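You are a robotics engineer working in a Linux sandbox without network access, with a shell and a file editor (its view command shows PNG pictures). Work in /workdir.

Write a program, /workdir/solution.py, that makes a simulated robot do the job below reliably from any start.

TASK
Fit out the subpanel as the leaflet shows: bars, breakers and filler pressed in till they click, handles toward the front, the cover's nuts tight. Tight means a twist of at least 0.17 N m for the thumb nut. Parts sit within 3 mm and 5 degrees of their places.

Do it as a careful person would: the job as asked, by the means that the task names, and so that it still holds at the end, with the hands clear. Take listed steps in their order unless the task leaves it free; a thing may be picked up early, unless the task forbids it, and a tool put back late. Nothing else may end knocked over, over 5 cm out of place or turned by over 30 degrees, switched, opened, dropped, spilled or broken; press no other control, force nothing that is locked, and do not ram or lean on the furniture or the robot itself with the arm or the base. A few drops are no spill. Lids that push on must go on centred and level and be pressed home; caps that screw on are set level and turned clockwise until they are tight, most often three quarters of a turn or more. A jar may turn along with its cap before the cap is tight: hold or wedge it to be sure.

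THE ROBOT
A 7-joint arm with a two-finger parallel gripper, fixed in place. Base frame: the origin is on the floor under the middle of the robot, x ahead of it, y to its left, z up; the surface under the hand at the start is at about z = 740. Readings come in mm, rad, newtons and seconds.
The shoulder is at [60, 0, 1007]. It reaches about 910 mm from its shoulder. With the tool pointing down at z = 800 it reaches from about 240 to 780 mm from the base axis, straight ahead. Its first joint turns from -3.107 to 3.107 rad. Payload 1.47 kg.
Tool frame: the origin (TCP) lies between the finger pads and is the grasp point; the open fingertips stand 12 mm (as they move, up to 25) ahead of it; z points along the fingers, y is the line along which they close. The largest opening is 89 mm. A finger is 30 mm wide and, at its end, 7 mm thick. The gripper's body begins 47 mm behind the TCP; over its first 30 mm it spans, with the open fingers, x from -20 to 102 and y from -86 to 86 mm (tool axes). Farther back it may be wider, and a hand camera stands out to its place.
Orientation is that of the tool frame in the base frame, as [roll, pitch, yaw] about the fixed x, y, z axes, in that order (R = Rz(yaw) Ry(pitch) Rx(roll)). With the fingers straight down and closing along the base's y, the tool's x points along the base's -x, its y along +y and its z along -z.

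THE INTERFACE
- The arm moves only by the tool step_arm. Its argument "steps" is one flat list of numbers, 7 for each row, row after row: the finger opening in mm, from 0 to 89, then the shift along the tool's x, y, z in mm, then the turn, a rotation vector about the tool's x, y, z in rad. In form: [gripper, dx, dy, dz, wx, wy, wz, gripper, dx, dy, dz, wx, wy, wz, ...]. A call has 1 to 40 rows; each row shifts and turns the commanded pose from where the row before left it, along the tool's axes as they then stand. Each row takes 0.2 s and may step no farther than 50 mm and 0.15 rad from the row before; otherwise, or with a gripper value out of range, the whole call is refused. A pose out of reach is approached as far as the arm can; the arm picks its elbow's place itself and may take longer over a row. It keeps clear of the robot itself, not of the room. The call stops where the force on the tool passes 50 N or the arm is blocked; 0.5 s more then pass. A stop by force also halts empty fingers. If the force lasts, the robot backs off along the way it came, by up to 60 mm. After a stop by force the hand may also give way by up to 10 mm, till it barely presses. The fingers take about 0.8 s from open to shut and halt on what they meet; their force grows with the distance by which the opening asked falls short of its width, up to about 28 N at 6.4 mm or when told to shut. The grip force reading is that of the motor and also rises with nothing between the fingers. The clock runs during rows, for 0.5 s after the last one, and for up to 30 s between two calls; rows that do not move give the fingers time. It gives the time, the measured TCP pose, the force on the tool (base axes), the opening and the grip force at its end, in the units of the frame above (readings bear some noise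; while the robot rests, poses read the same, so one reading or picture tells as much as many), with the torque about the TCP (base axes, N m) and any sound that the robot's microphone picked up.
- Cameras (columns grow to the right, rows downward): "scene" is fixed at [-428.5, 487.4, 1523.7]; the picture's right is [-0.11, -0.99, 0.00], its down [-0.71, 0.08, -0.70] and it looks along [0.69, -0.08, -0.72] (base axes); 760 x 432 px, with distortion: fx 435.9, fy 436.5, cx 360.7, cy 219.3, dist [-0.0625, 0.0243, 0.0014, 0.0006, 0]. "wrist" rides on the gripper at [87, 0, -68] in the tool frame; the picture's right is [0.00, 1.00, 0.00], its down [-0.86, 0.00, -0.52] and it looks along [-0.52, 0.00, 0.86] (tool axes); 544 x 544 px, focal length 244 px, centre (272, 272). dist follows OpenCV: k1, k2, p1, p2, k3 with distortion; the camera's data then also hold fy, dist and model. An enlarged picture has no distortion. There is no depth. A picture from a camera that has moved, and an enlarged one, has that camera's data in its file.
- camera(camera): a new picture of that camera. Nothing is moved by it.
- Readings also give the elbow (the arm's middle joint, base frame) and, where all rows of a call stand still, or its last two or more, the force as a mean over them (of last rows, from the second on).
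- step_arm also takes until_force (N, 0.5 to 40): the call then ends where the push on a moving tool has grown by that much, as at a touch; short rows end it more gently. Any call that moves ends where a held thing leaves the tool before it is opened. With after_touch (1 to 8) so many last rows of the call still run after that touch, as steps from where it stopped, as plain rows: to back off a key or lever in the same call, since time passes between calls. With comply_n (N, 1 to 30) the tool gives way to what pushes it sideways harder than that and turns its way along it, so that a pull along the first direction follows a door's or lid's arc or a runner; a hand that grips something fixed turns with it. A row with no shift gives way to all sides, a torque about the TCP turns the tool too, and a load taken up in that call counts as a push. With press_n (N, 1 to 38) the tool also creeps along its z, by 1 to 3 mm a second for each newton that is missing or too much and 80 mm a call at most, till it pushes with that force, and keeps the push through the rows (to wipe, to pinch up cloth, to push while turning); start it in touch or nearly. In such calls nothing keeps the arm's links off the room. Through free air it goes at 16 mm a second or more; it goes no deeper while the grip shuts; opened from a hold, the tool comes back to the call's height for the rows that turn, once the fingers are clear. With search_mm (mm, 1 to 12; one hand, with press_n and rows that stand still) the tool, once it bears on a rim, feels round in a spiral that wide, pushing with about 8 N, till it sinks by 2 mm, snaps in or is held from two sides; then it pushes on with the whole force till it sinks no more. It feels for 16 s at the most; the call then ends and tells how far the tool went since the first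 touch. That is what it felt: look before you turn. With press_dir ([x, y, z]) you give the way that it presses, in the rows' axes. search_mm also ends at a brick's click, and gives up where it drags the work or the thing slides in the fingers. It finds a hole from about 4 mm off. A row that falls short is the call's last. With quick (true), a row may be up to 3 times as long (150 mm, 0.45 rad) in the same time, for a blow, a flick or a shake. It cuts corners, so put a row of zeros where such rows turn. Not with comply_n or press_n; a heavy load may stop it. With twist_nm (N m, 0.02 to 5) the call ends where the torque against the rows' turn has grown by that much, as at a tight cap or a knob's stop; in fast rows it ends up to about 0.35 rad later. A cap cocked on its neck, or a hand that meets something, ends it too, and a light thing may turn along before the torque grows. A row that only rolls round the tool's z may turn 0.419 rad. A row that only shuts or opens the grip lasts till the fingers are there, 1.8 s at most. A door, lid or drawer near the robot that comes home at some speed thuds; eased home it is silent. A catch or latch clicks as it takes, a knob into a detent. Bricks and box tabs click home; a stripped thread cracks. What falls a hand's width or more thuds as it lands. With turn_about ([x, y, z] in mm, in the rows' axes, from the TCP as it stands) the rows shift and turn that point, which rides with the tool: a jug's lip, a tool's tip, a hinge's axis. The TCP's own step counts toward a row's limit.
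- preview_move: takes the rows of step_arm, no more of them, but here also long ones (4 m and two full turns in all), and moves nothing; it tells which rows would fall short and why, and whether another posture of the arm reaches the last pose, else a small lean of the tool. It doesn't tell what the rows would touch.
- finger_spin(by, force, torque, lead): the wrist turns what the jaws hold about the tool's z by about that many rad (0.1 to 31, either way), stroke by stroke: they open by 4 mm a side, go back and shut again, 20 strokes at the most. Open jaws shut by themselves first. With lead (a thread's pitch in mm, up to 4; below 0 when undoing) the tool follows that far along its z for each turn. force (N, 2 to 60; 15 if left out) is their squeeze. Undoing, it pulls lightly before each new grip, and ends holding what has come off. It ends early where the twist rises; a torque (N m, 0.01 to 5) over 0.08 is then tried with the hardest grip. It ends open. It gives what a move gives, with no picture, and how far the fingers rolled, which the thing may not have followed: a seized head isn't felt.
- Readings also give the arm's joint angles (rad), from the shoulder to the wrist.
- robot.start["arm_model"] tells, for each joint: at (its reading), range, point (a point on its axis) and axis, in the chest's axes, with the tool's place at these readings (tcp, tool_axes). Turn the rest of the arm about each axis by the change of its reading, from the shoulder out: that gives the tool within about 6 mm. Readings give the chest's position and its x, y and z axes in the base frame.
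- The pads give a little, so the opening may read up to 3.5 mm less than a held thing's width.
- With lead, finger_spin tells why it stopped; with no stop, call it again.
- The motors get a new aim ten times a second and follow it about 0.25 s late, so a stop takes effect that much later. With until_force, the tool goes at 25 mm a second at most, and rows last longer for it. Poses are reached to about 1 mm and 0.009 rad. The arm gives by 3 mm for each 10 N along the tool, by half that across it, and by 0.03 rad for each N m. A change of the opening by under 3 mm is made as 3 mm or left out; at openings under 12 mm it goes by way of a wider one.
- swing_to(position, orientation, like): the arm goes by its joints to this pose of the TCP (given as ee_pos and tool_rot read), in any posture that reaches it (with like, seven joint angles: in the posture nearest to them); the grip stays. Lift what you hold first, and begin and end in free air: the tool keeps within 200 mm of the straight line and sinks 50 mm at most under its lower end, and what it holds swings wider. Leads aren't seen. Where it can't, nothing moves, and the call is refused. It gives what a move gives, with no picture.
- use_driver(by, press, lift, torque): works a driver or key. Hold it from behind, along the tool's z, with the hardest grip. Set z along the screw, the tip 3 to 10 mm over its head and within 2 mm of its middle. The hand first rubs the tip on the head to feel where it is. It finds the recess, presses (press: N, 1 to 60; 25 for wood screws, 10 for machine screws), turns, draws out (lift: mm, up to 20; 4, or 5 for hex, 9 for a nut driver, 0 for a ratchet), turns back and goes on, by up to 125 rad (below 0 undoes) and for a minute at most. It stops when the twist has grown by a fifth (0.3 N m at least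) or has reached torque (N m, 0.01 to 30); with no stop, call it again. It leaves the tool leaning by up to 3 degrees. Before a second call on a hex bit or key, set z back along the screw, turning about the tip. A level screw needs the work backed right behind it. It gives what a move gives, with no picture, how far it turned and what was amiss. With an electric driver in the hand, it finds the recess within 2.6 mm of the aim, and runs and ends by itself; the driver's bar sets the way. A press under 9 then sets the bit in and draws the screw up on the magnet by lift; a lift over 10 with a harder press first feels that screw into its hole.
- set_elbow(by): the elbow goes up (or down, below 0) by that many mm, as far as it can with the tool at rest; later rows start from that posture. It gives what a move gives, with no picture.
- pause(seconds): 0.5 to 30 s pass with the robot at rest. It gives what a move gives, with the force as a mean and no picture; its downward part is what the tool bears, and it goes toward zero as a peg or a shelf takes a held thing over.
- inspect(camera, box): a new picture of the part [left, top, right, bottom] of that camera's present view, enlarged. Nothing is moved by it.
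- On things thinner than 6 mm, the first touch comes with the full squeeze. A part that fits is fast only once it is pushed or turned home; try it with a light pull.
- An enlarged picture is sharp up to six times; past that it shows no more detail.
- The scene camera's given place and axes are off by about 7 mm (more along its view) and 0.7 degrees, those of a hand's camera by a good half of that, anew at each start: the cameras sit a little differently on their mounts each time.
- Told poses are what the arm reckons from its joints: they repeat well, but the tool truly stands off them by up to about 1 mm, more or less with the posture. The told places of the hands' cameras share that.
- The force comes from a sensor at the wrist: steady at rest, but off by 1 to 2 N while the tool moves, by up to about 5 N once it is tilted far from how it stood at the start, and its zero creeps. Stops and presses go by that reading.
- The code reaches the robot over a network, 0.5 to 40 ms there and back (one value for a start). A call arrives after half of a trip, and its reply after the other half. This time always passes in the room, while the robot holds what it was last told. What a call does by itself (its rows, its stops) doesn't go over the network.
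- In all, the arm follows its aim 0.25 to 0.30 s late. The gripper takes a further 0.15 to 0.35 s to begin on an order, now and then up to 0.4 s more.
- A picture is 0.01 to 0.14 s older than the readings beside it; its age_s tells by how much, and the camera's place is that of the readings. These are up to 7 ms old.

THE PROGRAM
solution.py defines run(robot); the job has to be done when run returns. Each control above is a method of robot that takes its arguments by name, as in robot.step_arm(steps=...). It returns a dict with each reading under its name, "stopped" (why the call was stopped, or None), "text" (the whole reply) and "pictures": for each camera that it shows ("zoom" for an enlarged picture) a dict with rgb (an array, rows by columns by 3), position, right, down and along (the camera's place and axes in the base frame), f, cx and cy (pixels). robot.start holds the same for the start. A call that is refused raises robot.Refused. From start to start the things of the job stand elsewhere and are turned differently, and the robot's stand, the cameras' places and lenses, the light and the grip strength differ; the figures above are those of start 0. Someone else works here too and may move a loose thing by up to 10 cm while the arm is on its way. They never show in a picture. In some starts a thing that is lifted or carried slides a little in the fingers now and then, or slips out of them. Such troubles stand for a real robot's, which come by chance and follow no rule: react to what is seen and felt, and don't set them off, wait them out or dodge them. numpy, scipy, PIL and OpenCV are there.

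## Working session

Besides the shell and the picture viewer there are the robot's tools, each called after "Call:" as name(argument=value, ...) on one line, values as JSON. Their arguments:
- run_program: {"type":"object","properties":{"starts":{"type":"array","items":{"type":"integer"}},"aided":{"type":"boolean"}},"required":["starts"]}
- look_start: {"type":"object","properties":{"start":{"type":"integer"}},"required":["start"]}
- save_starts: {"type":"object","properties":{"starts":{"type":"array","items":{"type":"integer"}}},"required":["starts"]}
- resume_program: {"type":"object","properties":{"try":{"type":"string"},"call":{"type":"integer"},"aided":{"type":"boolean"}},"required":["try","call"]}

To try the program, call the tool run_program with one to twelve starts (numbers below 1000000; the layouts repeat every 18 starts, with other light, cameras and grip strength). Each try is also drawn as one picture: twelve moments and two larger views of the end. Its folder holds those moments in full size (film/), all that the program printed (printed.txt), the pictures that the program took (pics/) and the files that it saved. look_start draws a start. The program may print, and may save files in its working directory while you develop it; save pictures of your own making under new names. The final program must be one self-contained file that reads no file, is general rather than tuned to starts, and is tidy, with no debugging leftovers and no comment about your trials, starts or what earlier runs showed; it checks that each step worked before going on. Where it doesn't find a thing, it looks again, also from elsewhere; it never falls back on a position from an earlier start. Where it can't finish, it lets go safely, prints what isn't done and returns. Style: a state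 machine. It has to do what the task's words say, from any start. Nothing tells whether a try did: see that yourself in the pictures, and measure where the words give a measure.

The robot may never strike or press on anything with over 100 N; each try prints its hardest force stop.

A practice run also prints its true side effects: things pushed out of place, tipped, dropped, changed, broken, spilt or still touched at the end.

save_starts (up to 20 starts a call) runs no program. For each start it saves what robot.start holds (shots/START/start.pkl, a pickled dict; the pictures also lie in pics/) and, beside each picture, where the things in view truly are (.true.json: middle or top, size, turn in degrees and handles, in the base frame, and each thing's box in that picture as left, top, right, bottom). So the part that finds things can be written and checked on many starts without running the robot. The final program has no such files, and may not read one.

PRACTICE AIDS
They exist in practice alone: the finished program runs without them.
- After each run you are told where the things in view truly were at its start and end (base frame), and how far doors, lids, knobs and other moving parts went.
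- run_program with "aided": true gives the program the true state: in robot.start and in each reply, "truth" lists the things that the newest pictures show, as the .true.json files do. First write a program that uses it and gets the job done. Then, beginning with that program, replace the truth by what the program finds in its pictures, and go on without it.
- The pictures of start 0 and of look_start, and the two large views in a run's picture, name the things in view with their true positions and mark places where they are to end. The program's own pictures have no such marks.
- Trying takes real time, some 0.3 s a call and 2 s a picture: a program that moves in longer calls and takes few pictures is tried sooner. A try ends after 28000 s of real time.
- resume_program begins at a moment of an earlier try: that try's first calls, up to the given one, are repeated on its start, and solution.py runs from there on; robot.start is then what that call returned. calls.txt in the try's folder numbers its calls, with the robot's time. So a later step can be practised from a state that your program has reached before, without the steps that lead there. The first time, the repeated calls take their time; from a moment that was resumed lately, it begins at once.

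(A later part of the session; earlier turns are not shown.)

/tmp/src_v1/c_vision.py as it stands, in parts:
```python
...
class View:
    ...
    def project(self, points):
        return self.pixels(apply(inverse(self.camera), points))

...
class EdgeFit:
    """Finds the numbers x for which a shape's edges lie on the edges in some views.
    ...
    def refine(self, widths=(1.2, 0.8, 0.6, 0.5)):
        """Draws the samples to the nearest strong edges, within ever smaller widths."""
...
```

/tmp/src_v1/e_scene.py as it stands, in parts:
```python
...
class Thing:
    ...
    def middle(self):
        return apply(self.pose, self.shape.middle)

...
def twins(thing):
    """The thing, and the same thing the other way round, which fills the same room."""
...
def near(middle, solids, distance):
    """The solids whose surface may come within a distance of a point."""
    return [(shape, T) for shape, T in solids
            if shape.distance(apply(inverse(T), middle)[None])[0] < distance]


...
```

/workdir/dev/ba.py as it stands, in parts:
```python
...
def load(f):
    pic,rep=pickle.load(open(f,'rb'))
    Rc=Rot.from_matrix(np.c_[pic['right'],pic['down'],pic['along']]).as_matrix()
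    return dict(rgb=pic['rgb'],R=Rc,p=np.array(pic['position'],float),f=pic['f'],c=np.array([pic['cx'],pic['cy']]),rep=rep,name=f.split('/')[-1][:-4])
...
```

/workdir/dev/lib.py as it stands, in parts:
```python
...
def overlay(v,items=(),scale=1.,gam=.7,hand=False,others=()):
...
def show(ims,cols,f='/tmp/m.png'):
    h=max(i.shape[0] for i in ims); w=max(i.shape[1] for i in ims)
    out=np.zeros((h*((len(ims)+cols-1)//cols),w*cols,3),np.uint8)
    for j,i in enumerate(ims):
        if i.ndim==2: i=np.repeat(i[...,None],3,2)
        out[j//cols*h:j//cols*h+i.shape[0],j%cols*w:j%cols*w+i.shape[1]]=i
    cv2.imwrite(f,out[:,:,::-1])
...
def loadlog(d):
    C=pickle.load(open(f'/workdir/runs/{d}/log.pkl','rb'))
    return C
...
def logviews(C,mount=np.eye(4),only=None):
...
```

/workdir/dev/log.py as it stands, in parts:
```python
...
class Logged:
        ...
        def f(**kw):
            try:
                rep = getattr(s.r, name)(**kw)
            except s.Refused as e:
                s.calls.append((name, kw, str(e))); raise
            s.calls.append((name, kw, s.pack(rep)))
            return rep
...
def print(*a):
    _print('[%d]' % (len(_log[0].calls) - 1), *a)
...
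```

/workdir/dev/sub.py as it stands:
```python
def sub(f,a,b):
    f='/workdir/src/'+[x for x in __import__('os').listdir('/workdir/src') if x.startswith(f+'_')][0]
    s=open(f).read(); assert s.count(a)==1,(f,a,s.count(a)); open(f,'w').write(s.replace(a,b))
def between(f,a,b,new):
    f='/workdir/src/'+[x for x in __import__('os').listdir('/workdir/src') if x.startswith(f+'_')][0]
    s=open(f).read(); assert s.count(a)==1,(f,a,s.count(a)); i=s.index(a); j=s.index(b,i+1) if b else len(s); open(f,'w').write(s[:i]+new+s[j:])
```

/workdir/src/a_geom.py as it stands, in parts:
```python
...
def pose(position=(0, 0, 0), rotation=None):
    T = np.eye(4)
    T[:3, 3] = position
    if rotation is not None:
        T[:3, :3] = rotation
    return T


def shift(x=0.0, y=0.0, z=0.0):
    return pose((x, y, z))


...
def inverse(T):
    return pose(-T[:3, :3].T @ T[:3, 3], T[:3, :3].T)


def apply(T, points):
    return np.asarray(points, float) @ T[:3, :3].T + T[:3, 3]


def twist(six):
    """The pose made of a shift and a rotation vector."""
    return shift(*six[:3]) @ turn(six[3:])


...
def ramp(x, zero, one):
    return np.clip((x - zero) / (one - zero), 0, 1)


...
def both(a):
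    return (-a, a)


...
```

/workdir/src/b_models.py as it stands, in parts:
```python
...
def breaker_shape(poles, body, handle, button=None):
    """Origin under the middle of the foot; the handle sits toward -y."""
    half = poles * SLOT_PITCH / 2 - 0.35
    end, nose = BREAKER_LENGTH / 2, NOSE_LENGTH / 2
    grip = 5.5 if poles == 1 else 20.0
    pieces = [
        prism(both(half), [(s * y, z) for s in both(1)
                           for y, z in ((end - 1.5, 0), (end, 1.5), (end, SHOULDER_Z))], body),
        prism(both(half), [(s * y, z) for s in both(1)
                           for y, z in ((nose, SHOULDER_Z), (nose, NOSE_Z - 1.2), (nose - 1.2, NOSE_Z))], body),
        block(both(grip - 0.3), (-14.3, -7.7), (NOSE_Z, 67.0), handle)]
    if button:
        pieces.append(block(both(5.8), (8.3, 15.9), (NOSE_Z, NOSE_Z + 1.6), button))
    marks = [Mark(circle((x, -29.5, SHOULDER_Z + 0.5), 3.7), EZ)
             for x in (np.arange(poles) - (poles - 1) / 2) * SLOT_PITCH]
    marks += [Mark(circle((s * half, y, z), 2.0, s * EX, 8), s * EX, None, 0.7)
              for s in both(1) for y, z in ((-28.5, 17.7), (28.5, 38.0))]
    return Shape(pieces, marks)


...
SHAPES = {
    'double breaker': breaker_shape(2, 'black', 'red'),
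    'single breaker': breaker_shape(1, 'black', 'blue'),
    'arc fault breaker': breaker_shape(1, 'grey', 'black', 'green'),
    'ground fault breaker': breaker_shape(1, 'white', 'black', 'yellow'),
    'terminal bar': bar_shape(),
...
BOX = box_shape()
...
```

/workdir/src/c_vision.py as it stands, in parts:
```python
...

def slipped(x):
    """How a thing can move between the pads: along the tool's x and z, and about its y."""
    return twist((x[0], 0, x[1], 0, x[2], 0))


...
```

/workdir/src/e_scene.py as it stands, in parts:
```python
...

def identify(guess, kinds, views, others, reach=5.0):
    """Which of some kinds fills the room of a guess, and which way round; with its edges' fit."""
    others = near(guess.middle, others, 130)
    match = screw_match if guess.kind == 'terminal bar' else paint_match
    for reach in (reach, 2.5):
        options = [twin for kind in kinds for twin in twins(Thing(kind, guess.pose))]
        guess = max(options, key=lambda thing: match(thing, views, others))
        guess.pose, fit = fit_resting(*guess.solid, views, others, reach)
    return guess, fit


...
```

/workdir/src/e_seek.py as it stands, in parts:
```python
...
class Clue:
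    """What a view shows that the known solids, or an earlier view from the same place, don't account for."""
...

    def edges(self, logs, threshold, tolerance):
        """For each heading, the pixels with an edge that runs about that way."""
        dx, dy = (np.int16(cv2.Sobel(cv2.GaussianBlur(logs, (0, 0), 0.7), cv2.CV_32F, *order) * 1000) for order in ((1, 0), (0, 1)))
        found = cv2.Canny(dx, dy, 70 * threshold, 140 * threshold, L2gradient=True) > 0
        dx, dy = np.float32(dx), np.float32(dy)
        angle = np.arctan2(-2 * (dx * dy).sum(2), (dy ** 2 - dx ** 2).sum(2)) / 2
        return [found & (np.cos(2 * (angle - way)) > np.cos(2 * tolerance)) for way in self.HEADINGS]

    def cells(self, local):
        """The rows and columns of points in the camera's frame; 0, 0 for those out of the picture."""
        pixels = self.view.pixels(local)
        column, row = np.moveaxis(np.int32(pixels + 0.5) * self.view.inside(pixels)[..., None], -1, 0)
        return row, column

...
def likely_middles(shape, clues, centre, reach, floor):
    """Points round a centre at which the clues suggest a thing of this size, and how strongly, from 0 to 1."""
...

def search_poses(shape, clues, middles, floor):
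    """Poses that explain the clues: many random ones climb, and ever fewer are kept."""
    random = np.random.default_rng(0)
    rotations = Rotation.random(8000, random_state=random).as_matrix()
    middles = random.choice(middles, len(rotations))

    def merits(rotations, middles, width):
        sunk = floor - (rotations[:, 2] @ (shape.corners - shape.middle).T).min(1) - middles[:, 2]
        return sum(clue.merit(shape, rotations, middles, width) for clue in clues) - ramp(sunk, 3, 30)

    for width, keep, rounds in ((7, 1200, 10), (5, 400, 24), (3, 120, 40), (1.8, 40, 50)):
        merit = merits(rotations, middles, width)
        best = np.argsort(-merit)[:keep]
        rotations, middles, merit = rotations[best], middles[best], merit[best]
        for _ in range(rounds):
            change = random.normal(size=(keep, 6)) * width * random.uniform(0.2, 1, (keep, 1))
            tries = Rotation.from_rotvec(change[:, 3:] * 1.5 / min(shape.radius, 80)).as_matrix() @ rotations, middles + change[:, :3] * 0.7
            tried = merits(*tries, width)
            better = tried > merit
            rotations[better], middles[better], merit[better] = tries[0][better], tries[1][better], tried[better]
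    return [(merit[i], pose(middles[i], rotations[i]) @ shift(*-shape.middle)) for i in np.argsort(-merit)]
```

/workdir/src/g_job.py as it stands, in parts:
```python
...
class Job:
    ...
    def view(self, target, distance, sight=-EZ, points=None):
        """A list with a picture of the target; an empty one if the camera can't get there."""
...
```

View /tmp/m.png

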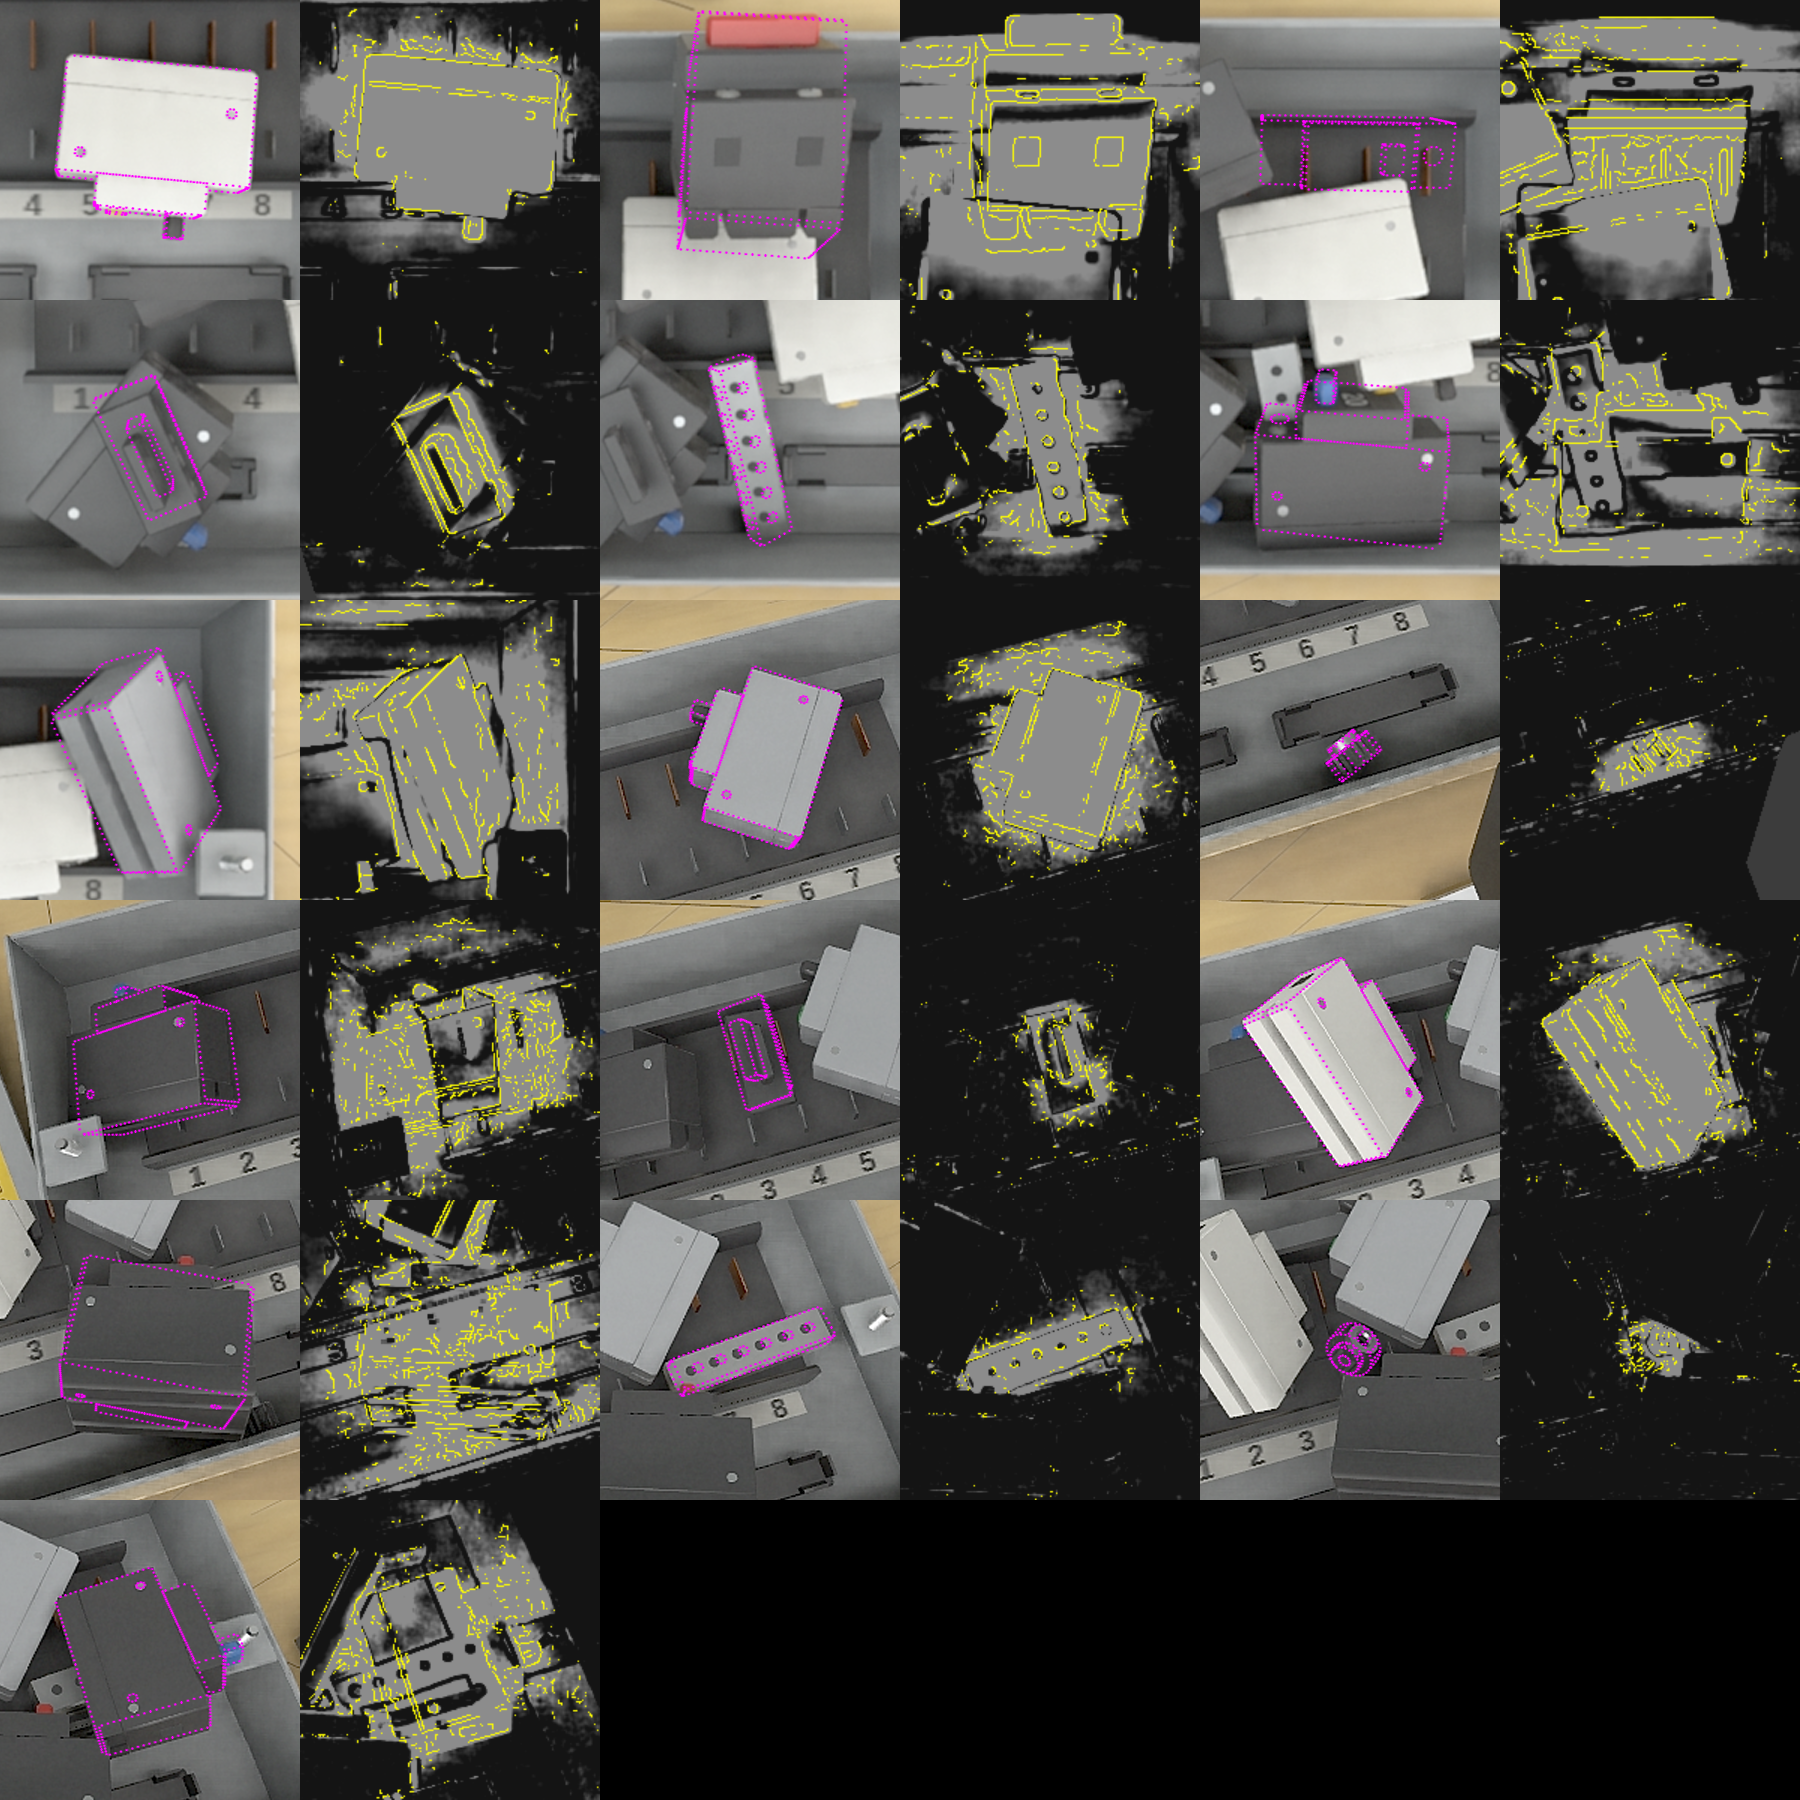

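```bash
cd /workdir; python - <<'E'
import os; os.rename('src/e_seek.py','src/f_seek.py'); os.rename('src/g_job.py','src/h_job.py'); os.rename('src/f_plan.py','src/g_plan.py')
exec(open('dev/sub.py').read())
between('f','    def edges(self','    def cells','''    def edges(self, logs, threshold, tolerance):
        """For each heading, the pixels with an edge that runs about that way and stands out of the grain."""
        logs = cv2.GaussianBlur(logs, (0, 0), 1.0)
        dx, dy = (cv2.Sobel(logs, cv2.CV_32F, *order) * 1000 for order in ((1, 0), (0, 1)))
        grain = max(35, np.median(np.hypot(dx, dy).max(2)))
        found = cv2.Canny(np.int16(dx), np.int16(dy), 2 * threshold * grain, 4 * threshold * grain, L2gradient=True) > 0
        angle = np.arctan2(-2 * (dx * dy).sum(2), (dy ** 2 - dx ** 2).sum(2)) / 2
        return [found & (np.cos(2 * (angle - way)) > np.cos(2 * tolerance)) for way in self.HEADINGS]

''')
between('f','def search_poses',None,'''def search_poses(shape, clues, middles, floor, random):
    """Distinct poses that explain the clues, the best first: many random ones climb, and ever fewer are kept."""
    def merits(rotations, middles, width):
        sunk = floor - (rotations[:, 2] @ (shape.corners - shape.middle).T).min(1) - middles[:, 2]
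        return sum(clue.merit(shape, rotations, middles, width) for clue in clues) - ramp(sunk, 3, 30)

    rotations = Rotation.random(12000, random_state=random).as_matrix()
    middles = random.choice(middles, len(rotations))
    for width, keep, rounds in ((7, 2000, 12), (4.5, 600, 30), (3, 200, 50), (1.8, 80, 80)):
        merit = merits(rotations, middles, width)
        best = np.argsort(-merit)[:keep]
        rotations, middles, merit = rotations[best], middles[best], merit[best]
        for _ in range(rounds):
            change = random.normal(size=(keep, 6)) * width * random.uniform(0.15, 1, (keep, 1))
            turned = Rotation.from_rotvec(change[:, 3:] * 1.5 / min(shape.radius, 80)).as_matrix() @ rotations
            shifted = middles + change[:, :3] * 0.7
            tried = merits(turned, shifted, width)
            better = tried > merit
            rotations[better], middles[better], merit[better] = turned[better], shifted[better], tried[better]
    found = []
    for i in np.argsort(-merit):
        T = pose(middles[i], rotations[i]) @ shift(*-shape.middle)
        if all(np.abs(apply(T, shape.corners) - apply(other, shape.corners)).max() > 7 for other in found):
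            found.append(T)
    return found


def seek(kind, clues, centre, reach, floor, solids, random):
    """A thing of this kind that lies anyhow within reach of a centre and explains the clues, or None."""
    shape, views = SHAPES[kind], [clue.view for clue in clues]
    middles, strength = likely_middles(shape, clues, centre, reach, floor)
    if strength < 0.2:
        return None
    found = []
    for T in search_poses(shape, clues, middles, floor, random)[:10]:
        others = near(apply(T, shape.middle), solids, 130)
        thing = max(twins(Thing(kind, T)), key=lambda twin: likeness(twin, views, others))
        thing.pose, fit = fit_free(*thing.solid, views, others)
        merit = np.mean([clue.merit(shape, thing.pose[None, :3, :3], thing.middle[None], 1.8)[0] for clue in clues])
        found.append((fit.support * merit * (0.3 + likeness(thing, views, others)), thing, fit.support, merit, likeness(thing, views, others)))
    found.sort(key=lambda f: -f[0])
    return found
''')
sub('e','''def identify(''','''def likeness(thing, views, others):
    return (screw_match if thing.kind == 'terminal bar' else paint_match)(thing, views, others)


def identify(''')
sub('e','''    match = screw_match if guess.kind == 'terminal bar' else paint_match
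''','')
sub('e','key=lambda thing: match(thing, views, others))','key=lambda thing: likeness(thing, views, others))')
sub('c','''def slipped(x):''','''def fit_free(shape, T, views, others=()):
    """The pose of a thing that lies near T at any angle, and the fit that gave it."""
    def place(x):
        return T @ shift(*shape.middle) @ twist(x) @ shift(*-shape.middle)

    fit = EdgeFit(shape, views, lambda x, view: inverse(view.camera) @ place(x), [3] * 3 + [4 / shape.radius] * 3, others)
    fit.refine((2.2, 1.6, 1.2, 0.8, 0.6, 0.5))
    return place(fit.x), fit


def slipped(x):''')
sub('b','''              for s in both(1) for y, z in ((-28.5, 17.7), (28.5, 38.0))]
''','''              for s in both(1) for y, z in ((-28.5, 17.7), (28.5, 38.0))]
''')
E
cat > /tmp/s.py <<'E'
exec(open('/workdir/dev/lib.py').read())
ims=[]
for d in sys.argv[1:]:
    C=loadlog(d); P,M,D=pickle.load(open(f'runs/{d}/drops.pkl','rb'))
    for kind,a,b in D[:-1]:
        A,B=[logviews(C,M,range(x[0]+1,x[1]+1))[-4:] for x in (a,b)]
        t=time.time(); clues=[Clue(v,[],u) for u,v in zip(A,B)]
        sh=SHAPES[kind]; R=seek(kind,clues,P[:3,3],180,P[2,3],[(BOX,P)],np.random.default_rng(0)); th=R[0][1]
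        print(d,kind,[np.round([r[0],*r[2:]],2).tolist() for r in R[:3]],apply(inverse(P),th.middle),round(time.time()-t,1))
        for v in B[1:3]:
            c=v.project(th.middle); x,y=np.clip(c,100,444).astype(int)
            ims.append(overlay(v,[th.solid],1.4,.6)[int(1.4*y)-140:int(1.4*y)+140,int(1.4*x)-140:int(1.4*x)+140])
show(ims,6)
E
rm -f /tmp/m.png; python /tmp/s.py 017_start1 017_start9
```

```text
017_start1 ground fault breaker [[0.42, 0.58, 0.74, 0.67], [0.41, 0.58, 0.74, 0.67], [0.41, 0.58, 0.73, 0.67]] [35.937 -1.315 45.058] 4.3
017_start1 double breaker [[0.35, 0.42, 0.7, 0.88], [0.14, 0.23, 0.55, 0.79], [0.1, 0.23, 0.5, 0.57]] [45.756 63.118 78.558] 4.3
017_start1 single breaker [[0.11, 0.27, 0.57, 0.44], [0.11, 0.25, 0.58, 0.44], [0.1, 0.23, 0.56, 0.43]] [56.718 49.746 48.636] 4.4
017_start1 filler plate [[0.28, 0.32, 0.7, 0.95], [0.27, 0.3, 0.71, 0.97], [0.27, 0.3, 0.7, 0.97]] [-48.774 -44.585  61.127] 3.9
017_start1 terminal bar [[0.56, 0.62, 0.71, 0.97], [0.55, 0.62, 0.7, 0.97], [0.55, 0.62, 0.7, 0.97]] [ -3.42  -50.616  30.371] 3.9
017_start1 single breaker [[0.27, 0.38, 0.61, 0.86], [0.27, 0.38, 0.61, 0.86], [0.11, 0.27, 0.48, 0.53]] [ 22.094 -56.897  44.684] 4.5
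017_start1 arc fault breaker [[0.28, 0.58, 0.69, 0.4], [0.28, 0.58, 0.69, 0.4], [0.28, 0.58, 0.69, 0.4]] [104.207  31.083  43.33 ] 4.3
017_start9 arc fault breaker [[0.62, 0.68, 0.87, 0.75], [0.62, 0.68, 0.87, 0.75], [0.62, 0.68, 0.87, 0.75]] [27.554 42.211 44.748] 4.3
017_start9 thumb nut [[0.35, 0.45, 0.68, 0.84], [0.35, 0.46, 0.68, 0.8], [0.34, 0.46, 0.67, 0.8]] [ 39.312 -78.163  27.858] 3.8
017_start9 single breaker [[0.34, 0.4, 0.7, 0.91], [0.34, 0.4, 0.7, 0.91], [0.34, 0.41, 0.7, 0.91]] [-94.232  34.623  42.023] 4.3
017_start9 filler plate [[0.29, 0.43, 0.55, 0.9], [0.28, 0.43, 0.54, 0.9], [0.28, 0.43, 0.54, 0.9]] [-24.734  35.977  35.079] 4.1
017_start9 ground fault breaker [[0.5, 0.68, 0.75, 0.67], [0.5, 0.68, 0.75, 0.67], [0.5, 0.68, 0.75, 0.67]] [-47.826  32.634  66.352] 4.0
017_start9 double breaker [[0.26, 0.38, 0.56, 0.92], [0.13, 0.28, 0.54, 0.58], [0.1, 0.23, 0.45, 0.7]] [ 16.281 -42.023  51.529] 4.4
017_start9 terminal bar [[0.73, 0.69, 0.83, 0.97], [0.73, 0.68, 0.83, 0.97], [0.71, 0.68, 0.81, 0.97]] [75.632  1.622 36.258] 3.9
017_start9 thumb nut [[0.2, 0.42, 0.5, 0.65], [0.2, 0.42, 0.49, 0.64], [0.19, 0.43, 0.47, 0.66]] [-3.422  8.982 34.37 ] 4.0
017_start9 single breaker [[0.34, 0.42, 0.66, 0.92], [0.34, 0.42, 0.66, 0.92], [0.34, 0.42, 0.66, 0.92]] [86.722 -2.992 64.483] 4.2
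```

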